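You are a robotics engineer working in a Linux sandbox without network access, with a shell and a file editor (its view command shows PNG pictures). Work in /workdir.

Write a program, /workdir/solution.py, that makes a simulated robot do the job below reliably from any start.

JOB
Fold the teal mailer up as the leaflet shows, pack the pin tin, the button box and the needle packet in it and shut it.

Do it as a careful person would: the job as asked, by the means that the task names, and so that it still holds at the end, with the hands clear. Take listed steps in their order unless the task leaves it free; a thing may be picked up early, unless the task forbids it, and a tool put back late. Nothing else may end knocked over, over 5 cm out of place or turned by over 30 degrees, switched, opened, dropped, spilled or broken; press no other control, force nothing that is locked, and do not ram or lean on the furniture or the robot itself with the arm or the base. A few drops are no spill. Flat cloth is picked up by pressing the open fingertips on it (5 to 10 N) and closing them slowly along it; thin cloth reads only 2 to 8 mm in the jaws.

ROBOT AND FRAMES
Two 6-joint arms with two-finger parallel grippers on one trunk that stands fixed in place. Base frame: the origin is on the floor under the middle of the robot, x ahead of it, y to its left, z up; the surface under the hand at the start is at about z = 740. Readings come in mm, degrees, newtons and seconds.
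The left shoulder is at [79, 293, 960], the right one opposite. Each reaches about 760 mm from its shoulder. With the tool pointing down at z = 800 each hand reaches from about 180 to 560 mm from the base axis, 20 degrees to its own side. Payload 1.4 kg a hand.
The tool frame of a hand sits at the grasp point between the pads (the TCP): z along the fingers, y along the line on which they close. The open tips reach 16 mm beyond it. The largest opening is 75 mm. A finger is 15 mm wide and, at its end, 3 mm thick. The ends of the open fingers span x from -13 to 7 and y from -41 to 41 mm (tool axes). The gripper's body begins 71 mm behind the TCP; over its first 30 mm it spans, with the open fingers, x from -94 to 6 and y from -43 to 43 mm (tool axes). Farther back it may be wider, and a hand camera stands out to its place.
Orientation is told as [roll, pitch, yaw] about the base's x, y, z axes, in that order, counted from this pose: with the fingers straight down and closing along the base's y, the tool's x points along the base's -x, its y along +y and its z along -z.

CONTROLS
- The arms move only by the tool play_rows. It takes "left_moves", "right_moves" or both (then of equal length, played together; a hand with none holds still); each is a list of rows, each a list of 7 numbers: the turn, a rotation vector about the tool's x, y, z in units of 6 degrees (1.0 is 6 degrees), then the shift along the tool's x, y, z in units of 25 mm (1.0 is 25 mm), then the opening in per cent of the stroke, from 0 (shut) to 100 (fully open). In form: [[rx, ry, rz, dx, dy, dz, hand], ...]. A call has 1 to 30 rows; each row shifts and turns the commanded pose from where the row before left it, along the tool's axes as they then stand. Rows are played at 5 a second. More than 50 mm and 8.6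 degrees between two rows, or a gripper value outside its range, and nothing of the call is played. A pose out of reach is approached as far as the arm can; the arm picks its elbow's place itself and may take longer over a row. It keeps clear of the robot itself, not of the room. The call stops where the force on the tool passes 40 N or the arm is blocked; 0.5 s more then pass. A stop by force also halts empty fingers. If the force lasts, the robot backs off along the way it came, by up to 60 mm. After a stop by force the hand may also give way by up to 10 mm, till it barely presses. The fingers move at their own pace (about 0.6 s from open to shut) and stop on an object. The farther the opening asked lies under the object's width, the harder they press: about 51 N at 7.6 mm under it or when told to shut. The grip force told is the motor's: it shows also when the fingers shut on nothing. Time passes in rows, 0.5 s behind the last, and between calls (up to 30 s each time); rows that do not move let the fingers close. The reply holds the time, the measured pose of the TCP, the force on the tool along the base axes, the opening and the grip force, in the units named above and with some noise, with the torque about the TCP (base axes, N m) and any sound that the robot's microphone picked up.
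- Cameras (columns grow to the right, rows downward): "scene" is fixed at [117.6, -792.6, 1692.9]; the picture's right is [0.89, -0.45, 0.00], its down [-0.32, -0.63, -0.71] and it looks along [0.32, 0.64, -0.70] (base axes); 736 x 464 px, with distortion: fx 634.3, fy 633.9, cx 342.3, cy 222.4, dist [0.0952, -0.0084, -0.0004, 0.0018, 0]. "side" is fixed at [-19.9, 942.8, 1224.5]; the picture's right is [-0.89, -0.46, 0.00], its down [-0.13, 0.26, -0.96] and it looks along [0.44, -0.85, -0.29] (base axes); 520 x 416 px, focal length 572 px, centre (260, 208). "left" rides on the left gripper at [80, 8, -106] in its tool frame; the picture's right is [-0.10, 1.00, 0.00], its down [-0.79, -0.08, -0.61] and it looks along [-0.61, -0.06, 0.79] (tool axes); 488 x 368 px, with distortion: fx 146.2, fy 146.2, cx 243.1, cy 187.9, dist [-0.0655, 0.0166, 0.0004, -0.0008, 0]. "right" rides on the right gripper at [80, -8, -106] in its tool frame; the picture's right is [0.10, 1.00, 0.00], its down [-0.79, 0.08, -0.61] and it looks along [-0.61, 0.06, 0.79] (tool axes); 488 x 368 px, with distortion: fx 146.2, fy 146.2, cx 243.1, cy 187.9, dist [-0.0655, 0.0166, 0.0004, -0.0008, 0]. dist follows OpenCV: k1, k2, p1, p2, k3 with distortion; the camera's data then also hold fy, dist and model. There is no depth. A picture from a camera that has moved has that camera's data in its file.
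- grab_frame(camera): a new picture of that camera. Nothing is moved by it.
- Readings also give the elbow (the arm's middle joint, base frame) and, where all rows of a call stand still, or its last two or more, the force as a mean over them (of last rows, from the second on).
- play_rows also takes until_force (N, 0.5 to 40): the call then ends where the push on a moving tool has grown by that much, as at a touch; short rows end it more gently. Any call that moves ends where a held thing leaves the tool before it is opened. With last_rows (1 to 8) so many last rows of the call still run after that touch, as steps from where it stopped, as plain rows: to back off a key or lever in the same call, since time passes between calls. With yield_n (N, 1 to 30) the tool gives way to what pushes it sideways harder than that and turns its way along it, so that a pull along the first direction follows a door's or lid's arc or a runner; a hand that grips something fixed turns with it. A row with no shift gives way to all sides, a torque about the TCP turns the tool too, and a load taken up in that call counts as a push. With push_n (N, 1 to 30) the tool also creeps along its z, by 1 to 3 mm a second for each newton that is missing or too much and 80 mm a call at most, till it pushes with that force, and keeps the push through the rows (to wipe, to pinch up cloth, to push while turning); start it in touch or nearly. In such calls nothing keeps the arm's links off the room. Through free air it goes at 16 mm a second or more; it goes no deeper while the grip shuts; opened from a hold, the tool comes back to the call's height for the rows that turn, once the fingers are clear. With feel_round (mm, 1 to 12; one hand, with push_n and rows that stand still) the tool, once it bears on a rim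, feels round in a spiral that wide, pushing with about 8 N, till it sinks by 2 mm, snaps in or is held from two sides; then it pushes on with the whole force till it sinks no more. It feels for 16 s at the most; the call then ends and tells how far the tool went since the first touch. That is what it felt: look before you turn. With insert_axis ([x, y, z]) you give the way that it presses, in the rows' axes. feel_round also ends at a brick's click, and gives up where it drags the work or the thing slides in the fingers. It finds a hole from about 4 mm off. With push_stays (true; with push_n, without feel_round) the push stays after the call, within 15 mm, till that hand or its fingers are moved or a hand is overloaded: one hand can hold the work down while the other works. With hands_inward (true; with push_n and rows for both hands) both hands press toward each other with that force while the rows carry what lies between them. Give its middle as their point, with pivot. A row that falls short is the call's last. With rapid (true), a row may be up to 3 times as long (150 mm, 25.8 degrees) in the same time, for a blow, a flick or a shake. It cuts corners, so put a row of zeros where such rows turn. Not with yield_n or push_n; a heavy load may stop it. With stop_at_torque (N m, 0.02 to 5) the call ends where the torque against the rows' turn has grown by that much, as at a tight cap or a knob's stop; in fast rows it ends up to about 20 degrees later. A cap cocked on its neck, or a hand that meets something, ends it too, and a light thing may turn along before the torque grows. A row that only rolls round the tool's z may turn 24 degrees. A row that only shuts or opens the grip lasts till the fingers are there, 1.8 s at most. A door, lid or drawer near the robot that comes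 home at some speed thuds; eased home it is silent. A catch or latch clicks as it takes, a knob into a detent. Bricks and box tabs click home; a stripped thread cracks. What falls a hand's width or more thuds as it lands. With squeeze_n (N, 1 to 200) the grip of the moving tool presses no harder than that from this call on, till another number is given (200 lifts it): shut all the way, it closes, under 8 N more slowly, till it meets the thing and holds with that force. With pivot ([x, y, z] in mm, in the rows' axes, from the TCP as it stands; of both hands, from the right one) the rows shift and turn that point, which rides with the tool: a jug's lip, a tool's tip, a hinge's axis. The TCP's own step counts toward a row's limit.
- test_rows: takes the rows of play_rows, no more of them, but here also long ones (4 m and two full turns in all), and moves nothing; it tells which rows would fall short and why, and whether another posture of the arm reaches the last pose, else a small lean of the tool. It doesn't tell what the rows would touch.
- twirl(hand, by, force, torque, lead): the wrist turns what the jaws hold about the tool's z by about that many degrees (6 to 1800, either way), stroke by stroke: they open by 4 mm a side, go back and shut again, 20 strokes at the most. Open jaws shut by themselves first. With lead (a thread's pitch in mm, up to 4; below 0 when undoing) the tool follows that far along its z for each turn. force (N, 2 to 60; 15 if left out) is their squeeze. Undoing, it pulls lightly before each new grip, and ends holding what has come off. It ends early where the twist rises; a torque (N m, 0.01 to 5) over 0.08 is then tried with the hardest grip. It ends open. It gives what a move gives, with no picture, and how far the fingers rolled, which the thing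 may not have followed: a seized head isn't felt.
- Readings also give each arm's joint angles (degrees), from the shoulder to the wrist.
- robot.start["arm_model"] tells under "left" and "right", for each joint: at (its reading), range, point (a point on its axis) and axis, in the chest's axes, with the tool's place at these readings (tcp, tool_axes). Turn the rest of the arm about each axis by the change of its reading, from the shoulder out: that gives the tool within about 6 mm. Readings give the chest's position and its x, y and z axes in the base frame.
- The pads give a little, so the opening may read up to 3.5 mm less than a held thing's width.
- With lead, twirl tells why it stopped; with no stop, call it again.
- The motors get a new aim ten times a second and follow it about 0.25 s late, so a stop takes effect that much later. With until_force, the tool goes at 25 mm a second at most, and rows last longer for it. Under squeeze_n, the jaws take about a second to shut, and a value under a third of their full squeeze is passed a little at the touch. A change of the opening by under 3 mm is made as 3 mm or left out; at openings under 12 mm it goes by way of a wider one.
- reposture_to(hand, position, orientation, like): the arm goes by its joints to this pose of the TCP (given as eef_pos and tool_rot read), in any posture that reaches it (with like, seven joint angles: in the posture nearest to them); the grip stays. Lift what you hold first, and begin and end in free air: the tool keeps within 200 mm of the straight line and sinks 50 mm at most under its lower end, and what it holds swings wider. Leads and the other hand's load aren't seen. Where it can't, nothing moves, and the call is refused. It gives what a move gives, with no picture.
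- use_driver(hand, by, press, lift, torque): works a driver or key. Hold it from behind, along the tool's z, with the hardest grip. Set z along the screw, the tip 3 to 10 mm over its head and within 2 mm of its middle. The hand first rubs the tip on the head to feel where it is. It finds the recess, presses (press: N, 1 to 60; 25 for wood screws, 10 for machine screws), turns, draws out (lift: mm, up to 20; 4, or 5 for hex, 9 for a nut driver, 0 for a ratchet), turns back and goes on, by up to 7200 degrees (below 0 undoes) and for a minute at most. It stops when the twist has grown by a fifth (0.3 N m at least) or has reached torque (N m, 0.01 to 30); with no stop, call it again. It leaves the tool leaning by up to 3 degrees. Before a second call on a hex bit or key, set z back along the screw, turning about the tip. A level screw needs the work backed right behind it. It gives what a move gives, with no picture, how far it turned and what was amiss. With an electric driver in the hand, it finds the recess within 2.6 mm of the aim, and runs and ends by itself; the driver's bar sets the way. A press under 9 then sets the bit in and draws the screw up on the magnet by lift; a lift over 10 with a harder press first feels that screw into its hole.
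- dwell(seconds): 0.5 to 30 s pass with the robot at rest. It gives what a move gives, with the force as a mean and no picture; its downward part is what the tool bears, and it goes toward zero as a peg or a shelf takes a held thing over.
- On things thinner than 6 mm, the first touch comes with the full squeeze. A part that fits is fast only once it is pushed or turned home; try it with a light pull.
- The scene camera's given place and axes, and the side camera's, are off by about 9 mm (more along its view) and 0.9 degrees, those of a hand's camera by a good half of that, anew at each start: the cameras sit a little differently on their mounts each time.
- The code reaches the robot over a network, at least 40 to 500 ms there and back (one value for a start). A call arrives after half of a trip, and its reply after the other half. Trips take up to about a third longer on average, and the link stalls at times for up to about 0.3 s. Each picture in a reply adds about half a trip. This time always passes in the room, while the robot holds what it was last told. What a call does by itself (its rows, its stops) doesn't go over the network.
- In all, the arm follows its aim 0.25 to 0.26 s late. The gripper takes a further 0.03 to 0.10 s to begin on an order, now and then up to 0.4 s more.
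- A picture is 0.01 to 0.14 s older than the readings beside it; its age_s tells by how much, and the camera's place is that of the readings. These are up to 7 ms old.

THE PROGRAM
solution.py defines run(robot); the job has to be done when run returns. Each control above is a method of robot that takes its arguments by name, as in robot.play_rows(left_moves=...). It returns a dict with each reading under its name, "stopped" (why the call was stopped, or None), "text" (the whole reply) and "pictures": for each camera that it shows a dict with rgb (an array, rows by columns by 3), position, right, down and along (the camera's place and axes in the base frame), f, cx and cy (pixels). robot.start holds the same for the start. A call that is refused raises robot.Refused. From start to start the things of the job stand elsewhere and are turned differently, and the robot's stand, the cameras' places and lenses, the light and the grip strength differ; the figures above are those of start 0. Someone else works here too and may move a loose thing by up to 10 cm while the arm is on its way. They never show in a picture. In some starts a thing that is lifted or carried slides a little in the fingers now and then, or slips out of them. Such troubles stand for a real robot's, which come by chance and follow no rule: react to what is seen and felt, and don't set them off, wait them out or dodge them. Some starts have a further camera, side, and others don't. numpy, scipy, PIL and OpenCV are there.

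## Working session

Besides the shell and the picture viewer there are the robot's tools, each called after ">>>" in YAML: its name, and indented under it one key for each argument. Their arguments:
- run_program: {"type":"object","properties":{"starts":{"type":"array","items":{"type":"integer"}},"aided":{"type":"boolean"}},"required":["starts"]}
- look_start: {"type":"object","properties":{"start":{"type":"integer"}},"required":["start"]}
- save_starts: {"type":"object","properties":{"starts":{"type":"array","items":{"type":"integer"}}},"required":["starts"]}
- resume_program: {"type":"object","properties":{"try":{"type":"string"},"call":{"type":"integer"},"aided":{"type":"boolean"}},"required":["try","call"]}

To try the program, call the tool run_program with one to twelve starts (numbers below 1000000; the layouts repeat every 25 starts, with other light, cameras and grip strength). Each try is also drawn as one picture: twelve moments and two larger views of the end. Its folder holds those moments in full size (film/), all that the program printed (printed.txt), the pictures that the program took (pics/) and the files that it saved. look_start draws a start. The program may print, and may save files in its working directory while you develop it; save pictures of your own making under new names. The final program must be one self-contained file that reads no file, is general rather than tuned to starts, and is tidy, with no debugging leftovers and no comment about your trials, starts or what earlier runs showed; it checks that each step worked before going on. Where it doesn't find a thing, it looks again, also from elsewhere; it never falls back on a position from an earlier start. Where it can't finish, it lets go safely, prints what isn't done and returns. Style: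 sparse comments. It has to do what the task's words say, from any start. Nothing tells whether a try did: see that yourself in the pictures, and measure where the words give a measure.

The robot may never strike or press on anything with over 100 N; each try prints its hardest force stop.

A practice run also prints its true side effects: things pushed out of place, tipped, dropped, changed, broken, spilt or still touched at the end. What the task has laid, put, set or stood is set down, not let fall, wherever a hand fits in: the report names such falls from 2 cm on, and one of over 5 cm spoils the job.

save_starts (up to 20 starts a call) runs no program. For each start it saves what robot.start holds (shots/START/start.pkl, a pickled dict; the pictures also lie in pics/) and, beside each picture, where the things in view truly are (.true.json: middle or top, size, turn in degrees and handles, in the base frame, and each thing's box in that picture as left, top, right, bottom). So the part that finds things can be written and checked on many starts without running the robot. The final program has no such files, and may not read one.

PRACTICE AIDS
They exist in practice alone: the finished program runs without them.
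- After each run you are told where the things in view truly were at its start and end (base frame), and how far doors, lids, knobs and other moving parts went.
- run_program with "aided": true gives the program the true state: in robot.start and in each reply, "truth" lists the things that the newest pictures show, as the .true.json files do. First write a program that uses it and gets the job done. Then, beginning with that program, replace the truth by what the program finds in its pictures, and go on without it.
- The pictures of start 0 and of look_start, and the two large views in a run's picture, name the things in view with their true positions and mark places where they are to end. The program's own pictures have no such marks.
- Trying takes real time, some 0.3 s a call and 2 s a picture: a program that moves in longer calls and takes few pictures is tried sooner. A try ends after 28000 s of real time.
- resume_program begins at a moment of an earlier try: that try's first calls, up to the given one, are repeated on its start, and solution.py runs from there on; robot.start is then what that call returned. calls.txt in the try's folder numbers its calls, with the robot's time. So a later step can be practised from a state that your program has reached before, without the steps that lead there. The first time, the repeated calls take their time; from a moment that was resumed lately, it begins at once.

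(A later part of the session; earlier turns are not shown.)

```bash
cd /workdir; cat src/f_poses.py; sed -n 1,180p src/g_bench.py
```

```text
# ---------------------------------------------------------------- hand poses in the mailer's frame

WALL, LID, TUCK = 55.0, 89.8, 48.7
LID_REACH = 67.0  # from the lid's crease to the fingertips that hold it
CORNER = np.array([7.0, 0.0, 16.0])


def across_crease(origin, outward, out, height, leaning, sideways=0, at=TIP):
    """Pose in the upright plane across a long crease, with the wrist leaning outward."""
    c, s = cos_sin(leaning)
    return tool(origin + outward * out + Z * height, -Z * c - outward * s, X, np.zeros(3)) @ turn(-Y * sideways) @ pose(-at)


def behind(out, height, leaning):
    return across_crease(46.5 * Y, Y, out, height, leaning, 10, CORNER)


def before(out, height, leaning):
    return across_crease(25 * X - 46.5 * Y, -Y, out, height, leaning)


def tuck_lift_path(overlap):
    """A fingertip that bears on the tuck's edge takes it up by friction."""
    path = [behind(WALL + LID + TUCK + 3 - overlap, height, 0) for height in (-4.5, -1.5)]
    for rise, leaning in ((8, 8), (18, 22), (30, 35), (45, 45), (60, 48), (75, 48)):
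        (out, height), angle = chain_end([WALL, LID, TUCK - overlap], rise * np.array([0.48, 0.39, 0.13]))
        path.append(behind(out + 3, height - 1.5, leaning))
    return path


def lid_grip(back, slope, reach=LID_REACH):
    return behind(*chain_end([WALL, reach], [back, slope - back])[0], 90 - slope)


def lid_push(back):
    """The held lid drives the back wall; a slight pull keeps the two from buckling while they are in line."""
    c, s = cos_sin(back)
    slope = np.interp(back, [5, 40, 100, 135], [27, 37, 62, 75])
    return lid_grip(back, slope, LID_REACH + 2 * (back < 90)), np.array([0, -s, c])


def front_grip(angle, reach=30):
    return before(*np.multiply(reach, cos_sin(angle)), 90 - angle)


def front_push(angle):
    c, s = cos_sin(angle)
    return before(44 * c + 3 * s, 44 * s - 3 * c, 52), np.array([0, s, c])


def wall_grip(side, leaning=50):
    return tool([26 * side, -46.5, 35], lean(leaning * side, 0), side * X)


def ear_push(wall, side, angle):
    """Shut fingers that touch an ear's outer face, and the way they push."""
    def late(first, last):
        return np.interp(angle, [60, 120], [first, last])

    name = (wall + " ear", side)
    frame = MAILER.frame(creased(FLAT, {wall: 90 if wall == "front" else late(88, 78), name: angle}), name)
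    if wall == "front":
        T = tool(apply(frame, [105 * side, -46.5 - late(20, 16), 0]), lean(52 * side, late(0, 12)), side * X)
    else:  # low on the ear, or its foot jams on the floor; slim side toward the lid's wing
        tip = apply(frame, [(108 if angle < 80 else 105) * side, 46.5 + late(11, 16), 0])
        T = tool(tip, lean(32 * side, late(10, -8)), 0.15 * Y - side * X)
    points = apply(inv(frame) @ T, finger_points(0, range(0, 66, 2), 2))
    outline = PANELS[name][3].astype(np.float32)
    depth = max(z for x, y, z in points if cv2.pointPolygonTest(outline, (x, y), False) >= 0)
    return pose(-frame[:3, 2] * (depth + CARD / 2)) @ T, frame[:3, 2]


def back_ear_grip(side, back):
    return tool(apply(turn(X * (back - 90)), [0, -22, 27]) + [75 * side, 46.5, 0], lean(4 * side, 7), Y)


def beside(side, out, y, height, leaning, opening=0, finger=1):
    """Pose over a side flap with the upper (1) or the lower (-1) finger's tip at a point."""
    c, s = np.multiply(finger * (opening / 2 + 1.5), cos_sin(leaning))
    return tool([side * (out + c), y, height - s], lean(side * leaning, 0), Y)


def under_side(side):
    return [beside(side, 210, -15, 12, 45), beside(side, 178, -15, 12, 48)]


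def side_path(side):
    """Poses and openings: the upper finger rolls the inner wall in while the lower one raises the outer."""
    path = []
    for outer, roll, leaning, opening in ((12, 6, 52, 0), (30, 14, 55, 0), (45, 20, 56, 10), (60, 28, 58, 35),
                                          (75, 36, 58, 50), (88, 45, 58, 52)):
        (out, height), angle = chain_end([55.1, 6.8, 33], [outer, roll / 2, roll / 2])
        c, s = cos_sin(angle)
        y = np.interp(outer, [12, 60], [-10, 18])
        path.append((beside(side, 78.3 + out + 3 * s, y, height - 3 * c, leaning, opening), opening))
    for height, leaning, opening in ((40, 45, 52), (38, 30, 50), (36, 15, 46), (34, 0, 40), (30, 0, 34), (26, 0, 28)):
        path.append((beside(side, 80, 18, height, leaning, opening, -1), opening))
    return path


def side_entry(side):
    """The way in at a wall that has been rolled before: the lower finger raises it, however far it has sprung open."""
    return [(beside(side, out, y, height, 58, opening, -1), opening)
            for out, y, height, opening in ((185, -10, 12, 70), (112, 10, 14, 74), (82, 18, 39, 52))]


def side_angles(side, *angles):
    return {(name, side): angle for name, angle in zip(("outer wall", "wall top", "inner wall"), angles)}


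def astride(side, height):
    return tool([75 * side, 18, height], -Z, Y)


def on_side(side):
    """Shut fingers on a side wall's top, turned so that their tips lie across it."""
    return tool([72 * side, 12, 57], -Z, Y - side * X)


def lid_frame(back, lid):
    return MAILER.frame(creased(FLAT, {"back": back, "lid": lid}), "lid") @ pose(101.5 * Y)


def wing_grip(side, back, lid, angle):
    outward = apply(turn(-side * Y * angle), side * X)
    c, s = cos_sin(20)
    return lid_frame(back, lid) @ tool([67 * side, 50, 0] + 29 * outward, -Y * c - outward * s, -outward)


def tuck_grip(side, back, lid, angle):
    c, s = cos_sin(33)
    return lid_frame(back, lid) @ pose(LID * Y, X * angle) @ tool([12 * side, 28, 0], -Y * c - side * X * s, side * X)


def wedge(side, lift, tilt, opening, leaning=30):
    """Pose with one fingertip on the lid's top, which stands at `lift`, and the other before the tuck."""
    (c, s), (c_side, s_side) = cos_sin(lift + tilt), cos_sin(leaning)
    point = apply(lid_frame(90, 90 - lift), [10, LID - 26, -CARD / 2]) - np.array([0, s, c]) * opening / 2
    return tool(point, np.array([-side * s_side, c * c_side, -s * c_side]), side * X)


def wedge_opening(tilt, tuck):
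    """The opening at which the second finger bends the tuck to this angle."""
    (c, s), (c_tuck, s_tuck) = cos_sin(tilt), cos_sin(180 - tuck - tilt)
    return (1.5 + (26 * c - 1.5 * s) * s_tuck) / c_tuck + 26 * s + 1.5 * c


def backstop(side):
    return tool([6 * side, 51.5, 26], lean(59 * side, 26), side * X)


def item_grip(yaw, leaning):
    """Pose in an item's frame; at yaw 0 and 180 the fingers close across its width."""
    return turn(Z * yaw) @ tool([0, 0, 3 + 7 * abs(cos_sin(leaning)[1]) - Item.HEIGHT / 2], lean(leaning, 0), X)


def packing_pose(item, x, y, yaw=0):
    """The hand with an item on the mailer's floor, tilted so that it leans away from the near wall."""
    tilt = 13 * np.sign(y)
    height = (CARD + item.HEIGHT + item.width * abs(cos_sin(tilt)[1])) / 2
    return pose([x, y, height], Z * yaw) @ turn(X * tilt) @ item_grip(0, 22)


# ---------------------------------------------------------------- the work place

class Bench(Rig):
    """Knows where the mailer and the items are, and moves them about the table."""

    def __init__(self, robot):
        super().__init__(robot)
        self.box = self.seen_by = self.laid_at = self.carried = None
        self.expected, self.locked, self.clicks_before = {}, {}, {}
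        self.sightings, self.rests = [], 0
        self.items = [Item("pin tin", "red", 56, 34, (-30.5, -18)), Item("button box", "yellow", 52, 34, (26.5, -18)),
                      Item("needle packet", "blue", 62, 26, (-1, 26))]

    @property
    def frame(self):
        return placement(self.box)

    def angle(self, name):
        return self.box[SLOT[name]]

    def loose_points(self, without=None):
        return np.vstack([np.zeros(3)] + [item.points(item.state) for item in self.items
                                          if item.state is not None and item is not without])

    def things(self, without=None):
        states = [] if self.box is None else [self.box, creased(self.box, self.expected)]
        return cKDTree(np.vstack([self.loose_points(without)] + [MAILER.cloud(state) for state in states]))

    def work(self, arm, poses, *arguments, **options):
        """Moves through poses that are given in the mailer's frame."""
        self.move(arm, self.frame @ np.array(poses), *arguments, **options)

    def approach(self, arm, poses, step=12):
        self.work(arm, poses, step=step)
        arm.true_up()

    def sight_blank(self, view):
        """Measures the flat blank in a picture and refines the calibration with it."""
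        spread = np.r_[30, 30, 20, 10, 4, 4, np.zeros(len(SLOT))]
        for known in (self.box, None):
            rough = find_blank(view) if known is None else climb(MAILER, known, {0: 16, 1: 16, 3: 4}, [view])[1]
            if rough is None:
                return False
            fit = Fit(MAILER, rough, spread, [view], reaches=(14, 9, 6, 4, 3, 2, 2))
            if fit.matched > 90 and fit.quality > 0.8:
                break
        else:
            return False
        if self.sightings and self.sightings[-1][2] == self.rests:
            practised = sum(seen.arm is view.arm for seen, *_ in self.sightings) > 3
            self.rests += np.hypot(*(fit.state - self.box)[:2]) > (15 if practised else 70)
        self.sightings.append((view, fit, self.rests))
        self.box = calibrate(self.arms, self.sightings)
        self.settle()
        return True

    def survey(self):
        """Finds the blank, calibrates both arms on it and maps the table."""
        views = []
        for arm in self.arms:
            self.travel(arm, self.home_pose(arm), 75)
        for arm in self.arms[::-1]:
            views.append(self.picture(arm))
            self.sight_blank(views[-1])
        for arm in self.arms[::-1]:
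            if self.box is None:
                any(map(self.sight_blank, self.glances(arm, around([400, -100, TABLE], 200), 380, arm.aim)))
        if self.box is None:
            raise Setback("the mailer is not to be seen")
        self.middle, self.far = np.clip(self.box[1], -200, 0), np.maximum(self.far, self.box[0] + 170)
        for arm in self.arms[::-1]:
            self.go_home(arm.other)
            for T in self.tour(arm, apply(self.frame, 35 * Y), 330, 5) + [self.home_pose(arm)]:
                self.travel(arm, T)
                views.append(self.picture(arm))
                self.sight_blank(views[-1])
            arm.tip_in_camera = find_fingertips(arm, [view for view in views if view.arm is arm])
        self.box = calibrate(self.arms, self.sightings)
        self.settle()
        views += self.glances(self.left, around(self.box[:3] + [110, 250, 0], 150), 380, self.left.aim, 1)
        for view in views:
            view.camera = view.camera_with(view.arm.errors)
        self.near, self.far, self.left_end, self.right_end = find_table(views, self.box)
        self.middle = min(self.left_end - 300, 0)
        for item in self.items:
            item.state = find_item(item, views, self.free_top())

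    def free_top(self):
        x, y = GRID[..., 0], GRID[..., 1]
        return (x > self.near - 20) & (x < self.far + 30) & (y > self.right_end + 20) & (y < self.left_end + 20)

    def expect(self, angles):
        """Notes how creases should stand after the work that follows."""
        self.expected, self.seen_by = self.expected | angles, None

    def measure(self, views):
        """The mailer's state in these pictures, or None."""
        hoped = creased(self.box, self.expected)
        spread = creased(np.r_[10, 10, 0, 5, 0, 0, np.full(len(SLOT), 1.5)],
                         {"back": 6, "lid": 6} | {name: 4 if name in FLAPS else 12 for name in self.expected}
                         | dict.fromkeys(self.locked, 0))
        steps = {0: 8, 1: 8, 3: 4} | {SLOT[name]: 12 for name in self.expected
                                      if name not in FLAPS and name[0] not in ("wall top", "inner wall")}
        starts = [self.box + share * (hoped - self.box) for share in (1, 0.7, 0.35, 0)[:4 if len(steps) > 3 else 1]]
        if len(views) > 1:
            starts += [hoped + np.pad([x, y], (0, len(hoped) - 2)) for x in (-70, 0, 70) for y in (-70, 0, 70)]
        tries = [climb(MAILER, start, steps, views, (3, 1, 0.5)[len(views) == 1:], 12) for start in starts]
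        best = max(score for score, _ in tries)
        state = next(state for score, state in tries if score > best - 0.005 * abs(best) - 1)
        for reaches in ((9, 6, 4, 3), (3, 2, 2)):
            fit = Fit(MAILER, state, spread, views[-1:], reaches=reaches)
            state = fit.state
            for name in set(FLAPS) & set(self.expected):
                state = scan(state, name, self.expected[name], views)
        return state if fit.matched > 50 and fit.quality > 0.7 else None

    def register(self, view):
        """The mailer's frame as a close-up shows it, or None if it is not about where it was."""
        fit = Fit(MAILER, self.box, np.pad([8, 8, 0, 3], (0, len(self.box) - 4)), [view], reaches=(6, 4, 3, 2, 2))
        return placement(fit.state) if fit.quality > 0.4 and np.linalg.norm(fit.state - self.box) < 10 else None

    def look(self, arm, like=None, from_behind=0):
        """Measures the mailer's place and creases, from further viewpoints if one doesn't do."""
        def edge_on(eye):
            return (from_behind * unit(apply(inv(self.frame), eye))[1]
                    - 0.6 * np.mean([abs(unit(eye - middle) @ normal) for middle, normal in planes] or 0))

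        if self.seen_by is arm:
            return
        hoped, views = creased(self.box, self.expected), []
        outline, flaps = MAILER.points(hoped), [name for name in self.expected if name in FLAPS]
        planes = [(outline[MAILER.part == SLOT[name] - 5].mean(0), MAILER.frame(hoped, name)[:3, 2]) for name in flaps]
        doubtful = np.isin(MAILER.part + 5, [SLOT[name] for name in flaps])
        points = np.r_[outline[::12], outline[doubtful][::2], MAILER.points(self.box)[doubtful][::2]]
        for view in self.glances(arm, points, 260, arm.aim if like is None else self.frame @ like, merit=edge_on):
            views.append(view)
            state = self.measure(views)
            if state is not None:
                for holder in self.arms:
                    if holder.hold is not None:
                        shift = apply(inv(placement(state)) @ holder.pose - holder.hold, TIP)
                        holder.hold = pose(shift * [1, 1, 0]) @ holder.hold
                self.box, self.expected, self.seen_by = state, {}, arm
                return
        raise Setback("the mailer does not look as it should")

    def box_margins(self, cloud, frame):
        """Room between the mailer and the table's bounds; it also has to stay to the right of the items."""
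        points = apply(frame, cloud)
        x, y, _ = points[points[:, 2] < TABLE + 25].T
        outlines = [item.points(item.state).T for item in self.items if item.state is not None]
        return np.r_[np.min(self.table_margins(points), 1) + 5, frame[0, 3] - self.near - 30,
                     [np.max([ys.min() - y, xs.min() - x, x - xs.max()], 0).min() - 3 for xs, ys, _ in outlines]]

    def best_place(self, plans, yaw, stages=(1,), allowed=np.asarray):
        """A place for the mailer with room for plans of (arm, poses, opening, the other hand's pose)."""
        loose, cloud = cKDTree(self.loose_points()), apply(inv(self.frame), MAILER.points(self.box)[::3])
        here = np.r_[self.box[:2], yaw + wrap(self.box[3] - yaw)]

        def crowding(place):
            frame = placement(flat_state(*place))
            margins = [np.min([self.box_margins(cloud, blend(self.frame, frame, t)) for t in stages], 0)]
            for arm, poses, opening, other in plans:
                other = arm.other.spheres(self.home_pose(arm.other) if other is None else frame @ other, 3)
                margins += [self.margins(arm, frame @ T, opening, other, loose) for T in poses]
            worst = np.min(margins[1:], 0)
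            return np.logaddexp.reduce(-np.r_[margins[0], worst, 22] / 7) + ((place[2] - yaw) / 25) ** 2

        def cost(place):
            return crowding(allowed(place)) + 0.3 * np.sum(((place - here)[:2] / 100) ** 2)

        start = np.array([max(390, self.near + 60), self.middle, yaw])
        simplex = start + np.r_[[[0, 0, 0]], np.diag([40, 40, 10])]
        found = minimize(cost, start, method="Nelder-Mead",
                         options={"initial_simplex": simplex, "maxfev": 90, "xatol": 3, "fatol": 0.02})
        return allowed(found.x), crowding(here) - crowding(allowed(found.x))

    def confined(self, place):
        """The nearest place at which the flat blank keeps clear of everything."""
        points = MAILER.points(flat_state(*place))
```

```bash
cd /workdir; sed -n 181,344p src/g_bench.py; sed -n 1,200p src/h_job.py
```

```text
        y = place[1] + max(min(0, self.loose_points()[1:, 1].min(initial=self.left_end) - 20 - points[:, 1].max()),
                           self.right_end + 15 - points[:, 1].min())
        ahead = (np.interp(points[:, 1] + y - place[1], GRID[0, :, 1], self.far) - points[:, 0]).min() - 15
        return np.array([place[0] + min(ahead, max(0, 100 - points[:, 0].min(), self.near + 45 - place[0])), y, place[2]])

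    def resting_on(self, arm, point):
        """Shut fingers on a point of the blank, leaning as far as the reach asks."""
        toward = (apply(arm.mirror, SHOULDER) - point) * [1, 1, 0]
        leaning = np.interp(np.linalg.norm(toward), [400, 700], [8, 45])
        c, s = cos_sin(leaning)
        return tool(point, -Z * c - unit(toward) * s, toward, CORNER)

    def plan_slide(self, goal):
        """Each fingertip's track for one stroke toward a place, and where that leaves the blank."""
        here = np.r_[self.box[:2], goal[2] + wrap(self.box[3] - goal[2])]
        inside = np.vstack(MAILER.filling)
        inside = inside[cKDTree(MAILER.local[:, :3]).query(inside)[0] > 15] + Z * CARD / 2
        loose, best = cKDTree(self.loose_points()), None
        for most in (70, 45, 25):
            end = here + (goal - here) * min(1, most / (abs(goal - here)[2] + 1e-6))
            places = [here] + [self.confined(here + t * (end - here)) for t in np.linspace(0, 1, 9)[1:]]
            tracks = np.array([apply(placement(flat_state(*place)), inside) for place in places]).swapaxes(0, 1)
            tracks = tracks[(tracks[..., 0].min(1) > self.near + 18) & (tracks[..., 1].max(1) < self.left_end - 18)]
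            pairs = tracks[self.random.integers(len(tracks), size=(600, 2))]
            pairs = pairs[(pairs[:, 0, :, 1] - pairs[:, 1, :, 1]).min(1) > 40]
            levers = np.linalg.norm(pairs[:, 0, 0] - pairs[:, 1, 0], axis=1)
            for pair, lever in list(zip(pairs[levers > 130], levers[levers > 130]))[:80]:
                hands = [[self.resting_on(arm, point) for arm, point in zip(self.arms, points)] for points in zip(*pair[:, ::4])]
                room = min(self.margins(arm, T, 0, arm.other.spheres(other, 0), loose).min()
                           for both in hands for arm, T, other in zip(self.arms, both, both[::-1]))
                score = min(room, 25) + min(lever, 240) / 12 + 0.4 * np.min([T[2, 2] for both in hands for T in both]) * -50
                if room > 12 and (best is None or score > best[0]):
                    best = score, pair, places[-1]
            if best:
                break
        else:
            raise Setback("no way to slide the blank")
        return dict(zip(self.arms, best[1])), best[2]

    def slide_blank(self, goal):
        """One stroke toward a place, with a fingertip of each hand pressed on the blank."""
        def over(i, height):
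            return {arm: raised(self.resting_on(arm, tracks[arm][i]), height) for arm in self.arms}

        def pressing(i):
            ways = {arm: unit(np.gradient(tracks[arm], axis=0)[i] + 1e-6 * X) * (i > 0) for arm in self.arms}
            return {arm: arm.loaded(T, 9 * (0.55 * ways[arm] - Z) + extra[arm], CORNER) for arm, T in over(i, 0).items()}

        tracks, end = self.plan_slide(goal)
        extra = {arm: np.zeros(3) for arm in self.arms}
        for arm, T in over(0, 60).items():
            if self.clearance(arm, [T], 0, self.things()) < 25:
                self.go_home(arm.other)
            self.travel(arm, T, 0)
        self.move_both([over(0, 8)], rest=0)
        self.move_both([over(0, -2)], step=4)
        for stage in ([0], [0], [1, 2], [3, 4], [5, 6], [7, 8], [8]):
            self.move_both([pressing(i) for i in stage], step=12, rest=0)
            for arm in self.arms:
                lag = (tracks[arm][stage[-1]] - apply(arm.pose, CORNER)) * [1, 1, 0] * (stage[-1] > 0)
                extra[arm] = np.clip(extra[arm] + 0.15 * lag + 0.7 * (arm.force[2] - 10) * Z, -12, 7)
        self.move_both([{arm: raised(arm.pose, height) for arm in self.arms} for height in (1, 10)], step=8, rest=0)
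        self.move_both([over(8, 70)])
        self.box, self.rests = flat_state(*end), self.rests + 1

    def find_blank_again(self, arm):
        self.go_home(arm.other)
        if not any(map(self.sight_blank, self.glances(arm, MAILER.points(self.box)[::9], 300, arm.aim))):
            raise Setback("the blank is not to be seen")

    def pin_floor(self, arm, T, force):
        self.travel(arm, self.frame @ raised(T, 70), 0)
        self.approach(arm, raised(T, 8), 20)
        arm.hold = T
        self.press_floor(arm, force)

    def press_floor(self, arm, force):
        self.work(arm, raised(arm.hold, -3), step=5)
        arm.hold, self.seen_by = inv(self.frame) @ arm.pose, None
        self.move(arm, arm.loaded(arm.pose, -force * Z, CORNER), step=6)

    def unpin(self, arm):
        self.work(arm, arm.hold, step=6, rest=0)
        self.work(arm, backed(arm.hold, 130))
        arm.hold = None

    def grip_card(self, arm):
        self.jaws(arm, 0, rest=4)
        self.check_grip(arm)

    def check_grip(self, arm):
        if not 1 < arm.width < 4.5:
            raise Setback("the fingers do not hold the card")

    def take_wall(self, arm, leaning=50):
        """Holds the front wall, leaning out of the other hand's way; if need be, it first makes room for that."""
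        T = wall_grip(arm.side, leaning)
        self.go_home(arm.other)
        self.look(arm, T)
        if leaning > 10 and self.clearance(arm, self.frame @ [T, raised(T, 90)], 30, cKDTree(self.loose_points())) < 14:
            self.take_wall(arm, 10)
            self.hand_over(arm, arm)
            self.look(arm, T)
        T = turn(X * np.clip(90 - self.angle("front"), 1, 8) / 2, -46.5 * Y) @ T
        self.travel(arm, self.frame @ raised(T, 90), 30)
        self.approach(arm, T)
        self.grip_card(arm)
        arm.hold = T
        self.bear_down(arm)

    def hand_over(self, holder, taker):
        grip = wall_grip(taker.side)
        self.arrange(holder, [(taker, [grip, raised(grip, 90)], 30, None)], 90)
        self.let_go(holder)

    def bear_down(self, arm):
        self.move(arm, arm.loaded(self.frame @ arm.hold, -8 * Z), step=6)
        self.seen_by = None

    def let_go(self, arm):
        T, arm.hold, self.seen_by = arm.hold, None, None
        self.work(arm, T, step=6, rest=0)
        self.jaws(arm, 30)
        self.move(arm, [self.within_reach(arm, self.frame @ pose(shift) @ T) for shift in (30 * Z, [70 * arm.side, 0, 80])])
        self.go_home(arm)

    def carry(self, arm, place):
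        """Slides the mailer by the wall that this hand holds."""
        self.go_home(arm.other)
        goal = np.r_[flat_state(*place)[:6], self.box[6:]]
        self.work(arm, arm.hold, step=6, rest=0)
        self.move(arm, [blend(self.frame, placement(goal), t) @ arm.hold for t in np.linspace(0.1, 1, 10)], step=12)
        self.box = goal
        self.bear_down(arm)
        self.check_grip(arm)

    def arrange(self, holder, plans, yaw):
        place, gain = self.best_place(plans + [(holder, [holder.hold], 3, None)], yaw, (0.4, 0.7, 1))
        if gain > 0.4:
            self.carry(holder, place)

    def prepare(self, arm, poses, opening, yaw=90):
        """Has the other hand hold the mailer where this one has room for these poses, and looks at it."""
        holder = arm.other
        if arm.hold is not None:
            self.hand_over(arm, holder)
        if holder.hold is None:
            self.take_wall(holder)
        self.arrange(holder, [(arm, poses, opening, holder.hold)], yaw)
        self.look(arm, poses[0])

    def push(self, arm, legs, force, at=TIP):
        """Follows legs of (pose, direction) and adapts the force. Returns how far the point `at` fell short."""
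        legs = [[(self.frame @ T, self.frame[:3, :3] @ way) for T, way in leg] for leg in legs]
        for count, leg in enumerate(legs + 3 * [legs[-1][-1:]], 1):
            self.move(arm, [arm.loaded(T, force * way, at) for T, way in leg], step=8, rest=0)
            T, way = leg[-1]
            lag, give = (apply(T - arm.pose, at)) @ way, apply(arm.loaded(T, way, at) - T, at) @ way
            force = np.clip(force + 0.8 * lag / give, 0, 25)
            if count >= len(legs) and lag < 1:
                break
        return lag


# ---------------------------------------------------------------- the job

PIN_FOR_BACK = tool([0, -25, CARD / 2], lean(0, -28), X)
PIN_FOR_FRONT = tool([25, 13, CARD / 2], lean(0, 7), X)
PACKING_GRIPS = [item_grip(yaw, 22) for yaw in (0, 180)]
SETTING_TIME = 8  # a crease that is held so long keeps about 0.6 of its fold


class Job(Bench):
    def over(self, T):
        """A pose over a grip from which the camera looks down on it."""
        return raised(T, max(55, TABLE + 145 - (T @ self.left.mount)[2, 3]))

    def grip_room(self, item, T, grip, things):
        """Room for the hand at an item and over it, and for the camera's view of it."""
        hand = T @ grip
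        sight = np.linspace((self.over(hand) @ self.left.mount)[:3, 3], raised(T, 25)[:3, 3], 15)
        return min(self.clearance(self.left, [hand, self.over(hand), raised(hand, 80)], self.span(item, grip) + 12, things),
                   max(0, things.query(sight)[0].min() - 12))

    def span(self, item, grip):
        return item.width if abs(grip[1, 1]) > 0.5 else item.length

    def locate(self, item):
        arm = self.left
        places = [] if item.state is None else [item.state[:3]]
        for place in places + [[self.near + 170, self.left_end - y, TABLE] for y in (130, 380)]:
            for view in self.glances(arm, around(place, 60), 270, arm.aim, 2):
                state = find_item(item, [view], self.free_top())
                if state is not None:
                    return state
        raise Setback(f"the {item.name} is not to be seen")

    def pick(self, item, grip, height):
        arm = self.left
        for _ in range(3):
            self.travel(arm, self.over(placement(item.state) @ grip), min(75, self.span(item, grip) + 18))
            last, state = item.state, find_item(item, [self.picture(arm)], self.free_top())
            if state is None:
                state = self.locate(item)
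                self.travel(arm, self.over(placement(last) @ grip))
            state[3] = last[3] + wrap(state[3] - last[3], 180)
            item.state = state
            if np.linalg.norm((state - last)[:4]) < 12:
                break
            if self.grip_room(item, placement(state), grip, self.things(item)) < 2:
                raise Setback(f"the {item.name} has been moved")
        T = placement(item.state) @ grip
        self.lift(item, grip, T, [raised(T, height)])

    def lift(self, item, grip, T, way_up):
        self.move(self.left, raised(T, 22), step=12)
        self.left.true_up()
        self.move(self.left, T, step=10)
        self.jaws(self.left, self.span(item, grip) - 5, rest=4)
        self.check_hold(item, grip)
        item.state, self.carried = None, (item, grip, T)
        self.move(self.left, way_up, step=15, rest=0)
        self.check_hold(item, grip)

    def check_hold(self, item, grip):
        if self.left.width < self.span(item, grip) - 4.2 or self.left.squeeze < 4:
            raise Setback(f"the fingers do not hold the {item.name}")

    def bring(self, item, grip, T):
        self.travel(self.left, T)
        self.check_hold(item, grip)

    def set_down(self, item, grip, path):
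        self.move(self.left, path[0], step=12)
        self.left.true_up()
        self.check_hold(item, grip)
        self.move(self.left, path[1:], step=7)
        self.jaws(self.left, self.span(item, grip) + 5)
        self.carried = None

    def put_at(self, item, grip, T):
        self.bring(item, grip, raised(T, 40))
        self.set_down(item, grip, [raised(T, 22), raised(T, 0.5)])
        self.move(self.left, raised(T, 45), step=15)

    def packing_room(self, item, T, things):
        return max(self.grip_room(item, T, grip, things) for grip in PACKING_GRIPS)

    def is_handy(self, item):
        return self.packing_room(item, placement(item.state), self.things(item)) > 6

    def in_lane(self, points):
        """Whether points lie where the left side flap and the hand under it need room."""
        return bool(((abs(points[:, 0] - 410) < 65) & (points[:, 1] < 200)).any())

    def plan_parking(self, item):
        """A grip, and a slot from which the item can be packed."""
        things, start = self.things(item), placement(item.state)
        grips = [(min(12, self.grip_room(item, start, item_grip(yaw, leaning), things)) - leaning / 15 - yaw % 180 / 30,
                  item_grip(yaw, leaning)) for yaw in (0, 90, 180, 270) for leaning in (10, 22, 35, 47)]
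        slots = [np.array([x, self.left_end - y, TABLE + item.HEIGHT / 2, yaw, 0, 0]) for y in (42, 90)
                 for x in np.arange(max(self.near + 45, 270), 610, 15) for yaw in (0, 90, 180, 270)]
        slots = [(state[1] / 4 - state[3] % 180 / 30 - np.linalg.norm((state - item.state)[:2]) / 60
                  - 9 * self.in_lane(item.points(state)), placement(state))
                 for state in slots if things.query(item.points(state))[0].min() > 14
                 and self.table_margins(item.points(state))[0].min() > 15]
        grips, slots = [sorted(options, key=lambda option: -option[0]) for options in (grips, slots)]
        for least in (9, 3, -3):
            for grip in [grip for merit, grip in grips[:6] if merit > min(least, grips[0][0]) - 9]:
                for _, slot in slots:
                    if min(self.grip_room(item, slot, grip, things), self.packing_room(item, slot, things)) > least:
                        return grip, slot
        raise Setback(f"no place for the {item.name}")

    def park(self, item):
        """Lays an item along the table's left end, unless it is out of the way and easy to take."""
        if item.state is None:
            item.state = self.locate(item)
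        outline = item.points(item.state)
        if outline[:, 1].min() > self.left_end - 95 and not self.in_lane(outline) and self.is_handy(item):
            return
        grip, slot = self.plan_parking(item)
        self.pick(item, grip, 40)
        self.put_at(item, grip, slot @ grip)
        item.state = state_of(slot)

    def lay_out(self):
        """Slides the blank till its lid points to the right and both hands have room."""
        left, right = self.arms
        plans = [(right, tuck_lift_path(8)[1::3] + [behind(225, 75, 55), behind(250, 69, 63), lid_grip(5, 27),
                                                    lid_grip(154, 75)], 20, PIN_FOR_BACK),
                 (left, [PIN_FOR_BACK, before(100, 44, 62), front_grip(30), front_grip(90)], 30, lid_grip(88, 50)),
                 (left, [before(75, 50, 52), front_push(150)[0]], 0, PIN_FOR_FRONT),
                 (right, [PIN_FOR_FRONT, backed(PIN_FOR_FRONT, 130)], 0, front_push(90)[0]),
                 (left, [wall_grip(1, 10)], 30, None)]
        self.find_blank_again(left)
        for strokes in range(10):
            place, gain = self.best_place(plans, 180, allowed=self.confined)
            if gain < 0.7 + 0.02 * strokes**2:
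                self.laid_at = self.box[:2]
                return
            self.slide_blank(place)
            self.find_blank_again(right)
        raise Setback("the blank does not slide")

    def take_lid(self):
        arm, back = self.right, self.angle("back")
        slope = back + self.angle("lid")
        T = behind(*chain_end([WALL, LID_REACH], [back, slope - back])[0], 90 - max(slope, 27))
        self.travel(arm, self.frame @ backed(T, 95), 50)
        self.work(arm, [backed(T, 25), T], [50, 32], step=12)
        self.grip_card(arm)

    def fold_back_wall(self):
        left, right = self.arms
        self.go_home(right)
        self.look(left, PIN_FOR_BACK)
        if self.angle("back") > 75:
            return
        if np.linalg.norm(self.box[:2] - self.laid_at) > 25 and max(self.box[6:]) < 20:
            self.lay_out()
            self.go_home(right)
        self.pin_floor(left, PIN_FOR_BACK, 14)
        for overlap in (10, 12, 9, 11, 14, None):
            self.look(right, behind(200, 60, 20))
            if np.linalg.norm((left.hold - PIN_FOR_BACK)[:2, 3]) > 18:
                raise Setback("the blank has been moved")
            if chain_end([WALL, LID, TUCK], [self.angle(name) for name in ("back", "lid", "tuck")])[0][1] > 32:
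                break
            if overlap is None:
                raise Setback("the tuck does not come off the table")
            self.travel(right, self.frame @ behind(203, 50, 0), 0)
            self.approach(right, behind(203, 8, 0), 20)
            self.work(right, behind(203, -4.5, 0), step=4)
            path = tuck_lift_path(overlap)
            self.work(right, path[:2], step=3, rest=0)
            self.work(right, path[2:], step=12, rest=0)
            self.work(right, [behind(150, 125, 48), behind(195, 85, 52), behind(225, 75, 55)], step=14)
            self.expect({"back": 6, "lid": 11})
        self.work(left, [left.hold, raised(left.hold, 10)], step=6)
        self.take_lid()
        self.press_floor(left, 14)
        self.expect({"back": 88, "lid": -40})
        self.box = creased(self.box, {("back ear", side): -28 for side in (1, -1)})
        legs = [leg for leg in ((15, 25), (32, 40), (50, 60), (72, 85), (100, 115), (128, 141), (154,))
                if leg[-1] > self.angle("back")]
        crease = apply(inv(lid_grip(0, 0)), (46.5 + WALL) * Y)
        self.push(right, [[lid_push(angle) for angle in leg] for leg in legs], 1.5, crease)
        self.wait(SETTING_TIME)
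        self.work(right, [lid_grip(130, 70), lid_grip(110, 60), lid_grip(88, 50)], step=10)
        self.check_grip(right)
        self.unpin(left)
        self.look(left, before(100, 90, 62))
        if self.angle("back") < 70:
            raise Setback("the back wall does not stand")

    def start_front_wall(self):
        """With the mailer tipped up by its lid, the front wall can be gripped and rolled up."""
        left, right = self.arms
        if right.opening > 0:
            self.look(right)
            self.take_lid()
        self.look(left, before(100, 90, 62))
        down = right.aim
```

```bash
cd /workdir; sed -n 201,583p src/h_job.py
```

```text
        self.travel(left, self.frame @ before(100, 90, 62), 60)
        self.expect({"front": 50})
        self.move(right, self.frame @ raised(turn(-14 * X, 46.5 * Y), 36) @ inv(self.frame) @ down, step=8)
        self.work(left, [before(90, 44, 62), before(28, 44, 62)], step=12)
        self.jaws(left, 0, rest=4)
        self.move_both([{right: down, left: self.frame @ front_grip(30)}], step=8)
        self.check_grip(left)
        self.jaws(right, 50)
        self.move(right, backed(down, 90))
        self.work(left, [front_grip(angle) for angle in range(40, 91, 10)], step=12, rest=10)
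        self.work(left, [front_grip(70), front_grip(52)], step=12)
        self.jaws(left, 26)
        self.work(left, front_grip(52, 85))

    def fold_front_wall(self):
        left, right = self.arms
        self.look(left)
        if self.angle("front") < 25:
            self.start_front_wall()
        self.go_home(right)
        self.look(left, before(75, 50, 52))
        if self.angle("front") < 25:
            raise Setback("the front wall lies flat")
        if self.angle("front") < 78:
            self.travel(left, self.frame @ before(85, 50, 52), 0)
            self.pin_floor(right, PIN_FOR_FRONT, 20)
            self.expect({"front": 88})
            self.box = creased(self.box, {("front ear", side): -12 for side in (1, -1)})
            legs = (min(30, self.angle("front") - 12), 50, 70), (85, 100), (115, 130), (140, 150)
            self.push(left, [[front_push(angle) for angle in leg] for leg in legs], 2)
            self.wait(SETTING_TIME)
            self.work(left, [front_push(angle)[0] for angle in (130, 105, 80)] + [before(50, 90, 45)], step=12)
            self.unpin(right)
            self.go_home(right)
            self.look(left, wall_grip(1))
        if self.angle("front") < 74:
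            raise Setback("the front wall does not stand")

    def fold_ear(self, arm, wall):
        side, name = arm.side, (wall + " ear", arm.side)
        outward = pose(30 * side * X)
        self.prepare(arm, [raised(outward @ ear_push(wall, side, -24)[0], 110)]
                     + [outward @ ear_push(wall, side, -24)[0]] + [ear_push(wall, side, a)[0] for a in (0, 90, 155)], 0)
        if self.angle(name) > 80:
            return
        start = min(self.angle(name), -20) - 6
        T, way = ear_push(wall, side, start)
        T = pose(-7 * way) @ T
        self.travel(arm, self.frame @ raised(outward @ T, 110), 0)
        self.approach(arm, [outward @ T, T], 20)
        self.expect({name: 90, wall: self.angle(wall) - 4})
        legs = np.linspace(start, 40, 4), (55, 70), (90, 110), (125, 140), (155,)
        lag = self.push(arm, [[ear_push(wall, side, angle) for angle in leg] for leg in legs], 1.5)
        self.expect({name: 0.6 * (155 - np.degrees(max(0, lag) / 30))})
        self.wait(SETTING_TIME)
        off = ear_push(wall, side, 60)[0]
        self.work(arm, [raised(ear_push(wall, side, angle)[0], 2) for angle in (130, 100, 75)]
                  + [pose([25 * side, 0, 15]) @ off, pose([45 * side, 0, 110]) @ off], step=12)
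        self.look(arm)
        if self.angle(name) < 76:
            raise Setback(f"the {wall} ear does not stay in")

    def square_back_wall(self, arm):
        """Pulls the back wall upright by its ear, which would otherwise stand in the side wall's way."""
        back = self.angle("back")
        self.travel(arm, self.frame @ raised(back_ear_grip(arm.side, back), 80), 26)
        self.expect({"back": 86})
        for start, end in ((back, 84), (84, 94))[int(back > 82):]:
            grip = back_ear_grip(arm.side, start)
            self.approach(arm, grip)
            self.grip_card(arm)
            self.work(arm, turn(X * (end - start), 46.5 * Y) @ grip, step=5, rest=8)
            self.jaws(arm, 22)
        self.work(arm, raised(grip, 80))
        self.look(arm)

    def roll_side(self, arm):
        """Raises the outer wall and rolls the inner one down inside; the fingers end astride the two."""
        side, holder, path = arm.side, arm.other, side_path(arm.side)
        if self.angle(("outer wall", side)) < 15:
            if self.angle("back") < 85:
                self.square_back_wall(arm)
            self.travel(arm, self.frame @ raised(under_side(side)[0], 60), 0)
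            self.work(holder, raised(turn(-6.5 * side * Y, -78 * side * X) @ holder.hold, 1), step=5)
            self.work(arm, under_side(side), step=12)
            self.move_both([{holder: self.frame @ holder.hold, arm: self.frame @ path[0][0]}], step=8)
            self.check_grip(holder)
            self.bear_down(holder)
            self.expect(side_angles(side, 90, 87, 92))
            self.work(arm, *zip(*path[1:6]), step=10)
        else:
            entry = side_entry(side)
            self.travel(arm, self.frame @ raised(entry[0][0], 60), entry[0][1])
            self.expect(side_angles(side, 90, 87, 92))
            self.work(arm, *zip(*entry), step=10)
        self.work(arm, *zip(*path[6:]), step=8)

    def fold_side(self, arm):
        side, wall = arm.side, ("outer wall", arm.side)
        clicks = self.clicks_before.setdefault(side, self.clicks)
        self.prepare(arm, [raised(under_side(side)[0], 60), under_side(side)[0], astride(side, 80), on_side(side)]
                     + [T for T, _ in side_path(side)[1::2]], 25)
        if self.clicks == clicks:
            self.roll_side(arm)
            self.pinch_side(arm)
        self.look(arm)
        if self.angle(wall) < 75:
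            self.clicks_before[side] = self.clicks
            raise Setback("the side wall springs open")
        self.box = creased(self.box, side_angles(side, 48, 50, 62))
        self.expect(side_angles(side, 90, 87, 92))
        self.press_side(arm)
        if self.clicks == clicks:
            raise Setback("the side wall does not lock")
        self.press_side(arm)
        self.locked |= side_angles(side, 90, 92, 88) | {("front ear", side): 90, ("back ear", side): 90, "front": 89, "back": 89}
        self.box, self.expected = creased(self.box, self.locked), {}

    def pinch_side(self, arm):
        """Closes the double wall, then strokes the inner wall down in a lighter pinch, so its tab finds the slot."""
        side, clicks = arm.side, self.clicks
        self.work(arm, astride(side, 14), step=4, rest=0)
        for light in (9.6, 9.2, 9.6, 8.8):
            self.work(arm, [astride(side, 17), astride(side, 20)], [22, 16], step=4)
            lower = pose(Z * np.clip((arm.aim - arm.pose)[2, 3] + 2, -6, 0))
            self.move(arm, lower @ arm.aim, step=4, rest=0)
            for opening in (8.2, 7):
                self.jaws(arm, opening, rest=7)
                closed = arm.width < 9.5
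                self.jaws(arm, 14)
                if closed:
                    break
            for slack in (0, 0, 0.4, 0.8):
                self.jaws(arm, light + slack, rest=7)
                if arm.squeeze < 12:
                    break
                self.jaws(arm, 14)
            self.move(arm, arm.loaded(lower @ self.frame @ astride(side, 8), -8 * Z), step=3)
            self.work(arm, astride(side, 10), 25, rest=3)
            if self.clicks > clicks:
                break
        self.work(arm, astride(side, 80))

    def press_side(self, arm):
        """Presses on the wall's top, which clicks the tab home."""
        top = on_side(arm.side)
        self.travel(arm, self.frame @ raised(top, 25), 0)
        self.approach(arm, raised(top, 9))
        self.move(arm, arm.loaded(self.frame @ top, -14 * Z), step=4, rest=3)
        self.work(arm, [top, raised(top, 25)], step=10, rest=0)

    def make_room_to_pack(self):
        left = self.left
        if left.hold is None:
            self.take_wall(left)
        hands = [raised(packing_pose(item, *item.place), height) for item in self.items for height in (0, 80)]
        self.arrange(left, [(left, hands, 40, None)], 90)
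        self.let_go(left)

    def look_inside(self, item):
        """Whether the item's colour shows in the mailer, and its state there if that can be told."""
        def steep(eye):
            return 2 * unit(eye - self.box[:3] + self.frame[:3, 1] * 50)[2]

        rim = apply(self.frame, [[66 * x, 42 * y, WALL] for x, y in ((1, 1), (-1, 1), (-1, -1), (1, -1))])
        floor = (abs(apply(inv(self.frame), GRID)[..., :2]) < [70, 45]).all(-1)
        for view in self.glances(self.left, rim, 190, self.left.aim, 2, steep):
            mask = cv2.fillPoly(np.zeros(view.rgb.shape[:2], np.uint8), [view.project(rim).astype(np.int32)], 1)
            if (view.evidence[item.colour][mask > 0] > 0).sum() > 80:
                frame, state = self.register(view), find_item(item, [view], floor, CARD)
                return True, None if frame is None or state is None else state_of(inv(frame) @ placement(state))
        return False, None

    def lay_in(self, item, grip):
        """Lowers the held item clear of the walls and of its neighbour, and slides it into its place."""
        arm, T = self.left, packing_pose(item, *item.place)
        aside, inward = pose(5 * (item.place[0] > 0) * X), pose(-8 * np.sign(item.place[1]) * Y)
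        self.bring(item, grip, self.frame @ raised(inward @ T, 80))
        self.seen_by = None
        if self.register(self.picture(arm)) is None:
            self.look(arm)
            self.bring(item, grip, self.frame @ raised(inward @ T, 80))
        self.set_down(item, grip, self.frame @ [raised(inward @ aside @ T, 26), raised(aside @ T, 20),
                                                raised(aside @ T, 3), raised(T, 1)])
        self.work(arm, [raised(T, 18), raised(inward @ T, 80)], step=15)

    def straighten(self, item, state):
        """Takes an item up again that lies in the way of the wings, the tuck or the other items."""
        arm, corners = self.left, item.points(state)
        if abs(corners[:, 0]).max() < 60 and corners[:, 1].min() > -42 and np.linalg.norm(state[:2] - item.place) < 14:
            return
        T = packing_pose(item, *state[:2], wrap(state[3], 180))
        above = raised(pose(-8 * np.sign(state[1]) * Y) @ T, 80)
        if self.clearance(arm, self.frame @ [T, raised(T, 22), above], item.width + 8, self.things()) > 0:
            self.travel(arm, self.frame @ above, item.width + 8)
            self.lift(item, PACKING_GRIPS[0], self.frame @ T, self.frame @ [raised(T, 22), above])
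            self.lay_in(item, PACKING_GRIPS[0])

    def pack(self, item):
        self.go_home(self.right)
        self.look(self.left)
        inside, state = self.look_inside(item) if item.state is None else (False, None)
        if not inside:
            if item.state is None:
                item.state = self.locate(item)
            if not self.is_handy(item) and self.things(item).query(item.points(item.state))[0].min() < 12:
                self.make_room_to_pack()
                self.look(self.left)
            if not self.is_handy(item):
                self.park(item)
            things = self.things(item)
            grip = max(PACKING_GRIPS, key=lambda grip: self.grip_room(item, placement(item.state), grip, things))
            self.pick(item, grip, 80)
            self.lay_in(item, grip)
            inside, state = self.look_inside(item)
        if not inside:
            raise Setback(f"the {item.name} is not in the mailer")
        if state is not None:
            self.straighten(item, state)

    def fold_wing(self, arm):
        side, name = arm.side, ("wing", arm.side)
        start = backed(wing_grip(side, 90, -39, 0), 50)
        self.prepare(arm, [raised(start, 50), start] + [wing_grip(side, 90, -39, a) for a in (0, 55, 110, 160)], 25,
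                     90 - 30 * side)
        back, lid, angle = self.angle("back"), self.angle("lid"), self.angle(name)
        T = wing_grip(side, back, lid, angle)
        self.travel(arm, self.frame @ raised(backed(T, 50), 50), 41)
        self.approach(arm, backed(T, 50))
        self.work(arm, T, step=14)
        self.grip_card(arm)
        self.expect({name: 95, "lid": -39})
        self.work(arm, [wing_grip(side, back, lid + t * (-39 - lid), angle + t * (160 - angle))
                        for t in np.linspace(0.125, 1, 8)], step=11)
        self.wait(SETTING_TIME)
        self.work(arm, [wing_grip(side, back, -39, a) for a in (140, 120, 100)], step=12)
        self.check_grip(arm)
        self.jaws(arm, 22)
        T = wing_grip(side, back, -39, 100)
        self.work(arm, [backed(T, 45), raised(backed(T, 60), 50)])
        self.look(arm)
        if self.angle(name) < 84:
            raise Setback("the wing does not stay in")

    def closing_poses(self, side):
        start = backed(tuck_grip(side, 90, -39, 0), 45)
        return ([raised(start, 30), start] + [tuck_grip(side, 90, -39 - 56 * t, 141 * t) for t in (0, 0.5, 1)]
                + [backed(tuck_grip(side, 90, -40, 85), 45), backed(wedge(side, 136, -7, 72), 45),
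                   wedge(side, 92, 40, 72), wedge(side, 92, 15, 20), wedge(side, 21, 32, 30), wedge(side, 0, 88, 55)])

    def fold_tuck(self, arm):
        """Folds the tuck to a little under a right angle: then it presses on the front wall and holds the lid."""
        side = arm.side
        self.prepare(arm, self.closing_poses(side), 40, 90 + 15 * side)
        back, lid, angle = self.angle("back"), self.angle("lid"), self.angle("tuck")
        T = tuck_grip(side, back, lid, angle)
        self.travel(arm, self.frame @ raised(backed(T, 45), 30), 38)
        self.approach(arm, backed(T, 45))
        self.work(arm, T, step=14)
        self.grip_card(arm)
        self.expect({"tuck": 83, "lid": -44})
        self.work(arm, [tuck_grip(side, back, lid + t * (-95 - lid), angle + t * (141 - angle))
                        for t in np.linspace(0.1, 1, 10)], step=12)
        self.wait(SETTING_TIME)
        self.work(arm, [tuck_grip(side, back, *angles) for angles in ((-75, 113), (-55, 93), (-40, 85))], step=12)
        self.check_grip(arm)
        self.jaws(arm, 22)
        self.work(arm, backed(tuck_grip(side, back, -40, 85), 45))
        self.look(arm)
        if self.angle("tuck") < 70:
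            raise Setback("the tuck does not stay in")

    def tuck_in(self, arm):
        """Carries the lid down in a pinch that keeps the tuck bent till it is behind the front wall."""
        def at(lift, tilt, opening):
            return wedge(side, lift, tilt, opening, leaning)

        def pinched(*stages):
            return zip(*[(at(lift, tilt, wedge_opening(tilt, tuck)), wedge_opening(tilt, tuck))
                         for lift, tilt, tuck in stages])

        side, other = arm.side, arm.other
        if self.angle("lid") < -10:
            self.prepare(arm, self.closing_poses(side), 40, 90 + 15 * side)
        stop = [pose(shift) @ backstop(other.side) for shift in ([0, 20, 50], 12 * Y, 0 * Y)] * (other.hold is None)
        if stop:
            self.go_home(arm)
            self.travel(other, self.frame @ stop[0], 0)
            self.approach(other, stop[1])
            self.work(other, stop[2], step=5)
        leaning = max((30, 36, 42, 48), key=lambda a: min(12, arm.solve(self.frame @ wedge(side, 21, 32, 30, a))[1]))
        lift = 180 - self.angle("back") - self.angle("lid")
        start = np.clip(lift, 21, 92)
        heading = max(lift, start + 42)
        T = at(lift + 7, heading - lift - 7, 72)
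        self.travel(arm, self.frame @ raised(backed(T, 45), 30), 72)
        self.approach(arm, backed(T, 45))
        self.work(arm, T, step=14)
        self.expect({"lid": 88, "tuck": 88})
        self.work(arm, [at(now, heading - now, 72) for now in np.linspace(lift, start, 4)], step=12)
        way_down = [(now, 37 - 0.24 * now, 122) for now in (start, 80, 65, 50, 35, 28, 21) if now <= start]
        self.work(arm, *pinched((start, 42, 95), (start, 32, 110), way_down[0]), step=8, rest=2)
        if not stop:
            self.let_go(other)
        self.work(arm, *pinched(*way_down), step=8)
        self.work(arm, [at(21, 45, 42), at(21, 58, 55)], [42, 55], step=8)
        self.work(arm, [at(14, 70, 55), at(7, 82, 55), at(0, 88, 55)], step=6)
        if stop:
            self.work(other, stop[1::-1], step=10)
            self.go_home(other)

    def shut(self, arm):
        self.look(arm, from_behind=1.5 * (self.angle("lid") > 0))
        if self.angle("lid") < 60:
            self.tuck_in(arm)
        else:
            self.travel(arm, self.frame @ raised(wedge(arm.side, 0, 88, 55), 70), 55)
            self.work(arm, wedge(arm.side, 0, 88, 55), step=6)
        T = arm.aim
        self.move(arm, arm.loaded(T, -10 * Z), step=4, rest=3)
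        self.move(arm, [T, raised(T, 70)], step=10)
        self.expect({"lid": 88, "tuck": 88})
        self.wait(3)
        self.look(arm, from_behind=1.5)
        if self.angle("lid") < 81:
            raise Setback("the lid does not stay shut")

    def withdraw(self):
        """Frees both hands, whatever they were doing."""
        carried, self.carried, self.seen_by = self.carried, None, None
        if carried:
            with suppress(Setback, self.robot.Refused):
                self.check_hold(*carried[:2])
                self.move(self.left, self.within_reach(self.left, raised(self.left.aim, 40)), step=12)
                self.put_at(*carried)
        for arm in sorted(self.arms, key=lambda arm: arm.hold is not None):
            arm.hold = None
            with suppress(Setback, self.robot.Refused):
                self.move(arm, arm.pose, arm.opening if arm.width < 1 else min(75, arm.width + 14), step=6, rest=3)
                for shift in (lambda T: backed(T, 40), lambda T: raised(backed(T, 10), 50)):
                    if self.things().query(arm.spheres(arm.aim, arm.opening)[:, :3])[0].min() < 25:
                        self.move(arm, self.within_reach(arm, shift(arm.aim)), step=12)
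            with suppress(Setback, self.robot.Refused):
                self.go_home(arm)
            if np.linalg.norm((arm.reading - arm.command)[:3, 3]) > 8:
                arm.command = arm.reading

    def steps(self):
        left, right = self.arms
        return [("find the mailer", self.survey),
                *[(f"put the {item.name} aside", self.park, item) for item in self.items],
                ("lay the blank out", self.lay_out),
                ("fold the back wall", self.fold_back_wall),
                ("fold the front wall", self.fold_front_wall),
                *[(f"fold the {arm.name} {wall} ear", self.fold_ear, arm, wall)
                  for arm, wall in ((right, "front"), (right, "back"), (left, "back"), (left, "front"))],
                *[(f"roll and lock the {arm.name} side wall", self.fold_side, arm) for arm in (left, right)],
                ("place the mailer for packing", self.make_room_to_pack),
                *[(f"pack the {item.name}", self.pack, item) for item in self.items],
                *[(f"fold the {arm.name} wing", self.fold_wing, arm) for arm in (right, left)],
                ("fold the tuck", self.fold_tuck, left),
                ("shut the lid", self.shut, left)]

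    def attempt(self, name, step, *arguments):
        for _ in range(4):
            try:
                step(*arguments)
                return True
            except (Setback, self.robot.Refused) as setback:
                print(f"Could not {name}: {setback}.")
                self.withdraw()
        return False

    def carry_out(self):
        steps = self.steps()
        while steps and self.attempt(*steps[0]):
            steps.pop(0)
        self.withdraw()
        print("Not done: " + "; ".join(name for name, *_ in steps) if steps else "The mailer is folded, packed and shut.")


def run(robot):
    Job(robot).carry_out()
```

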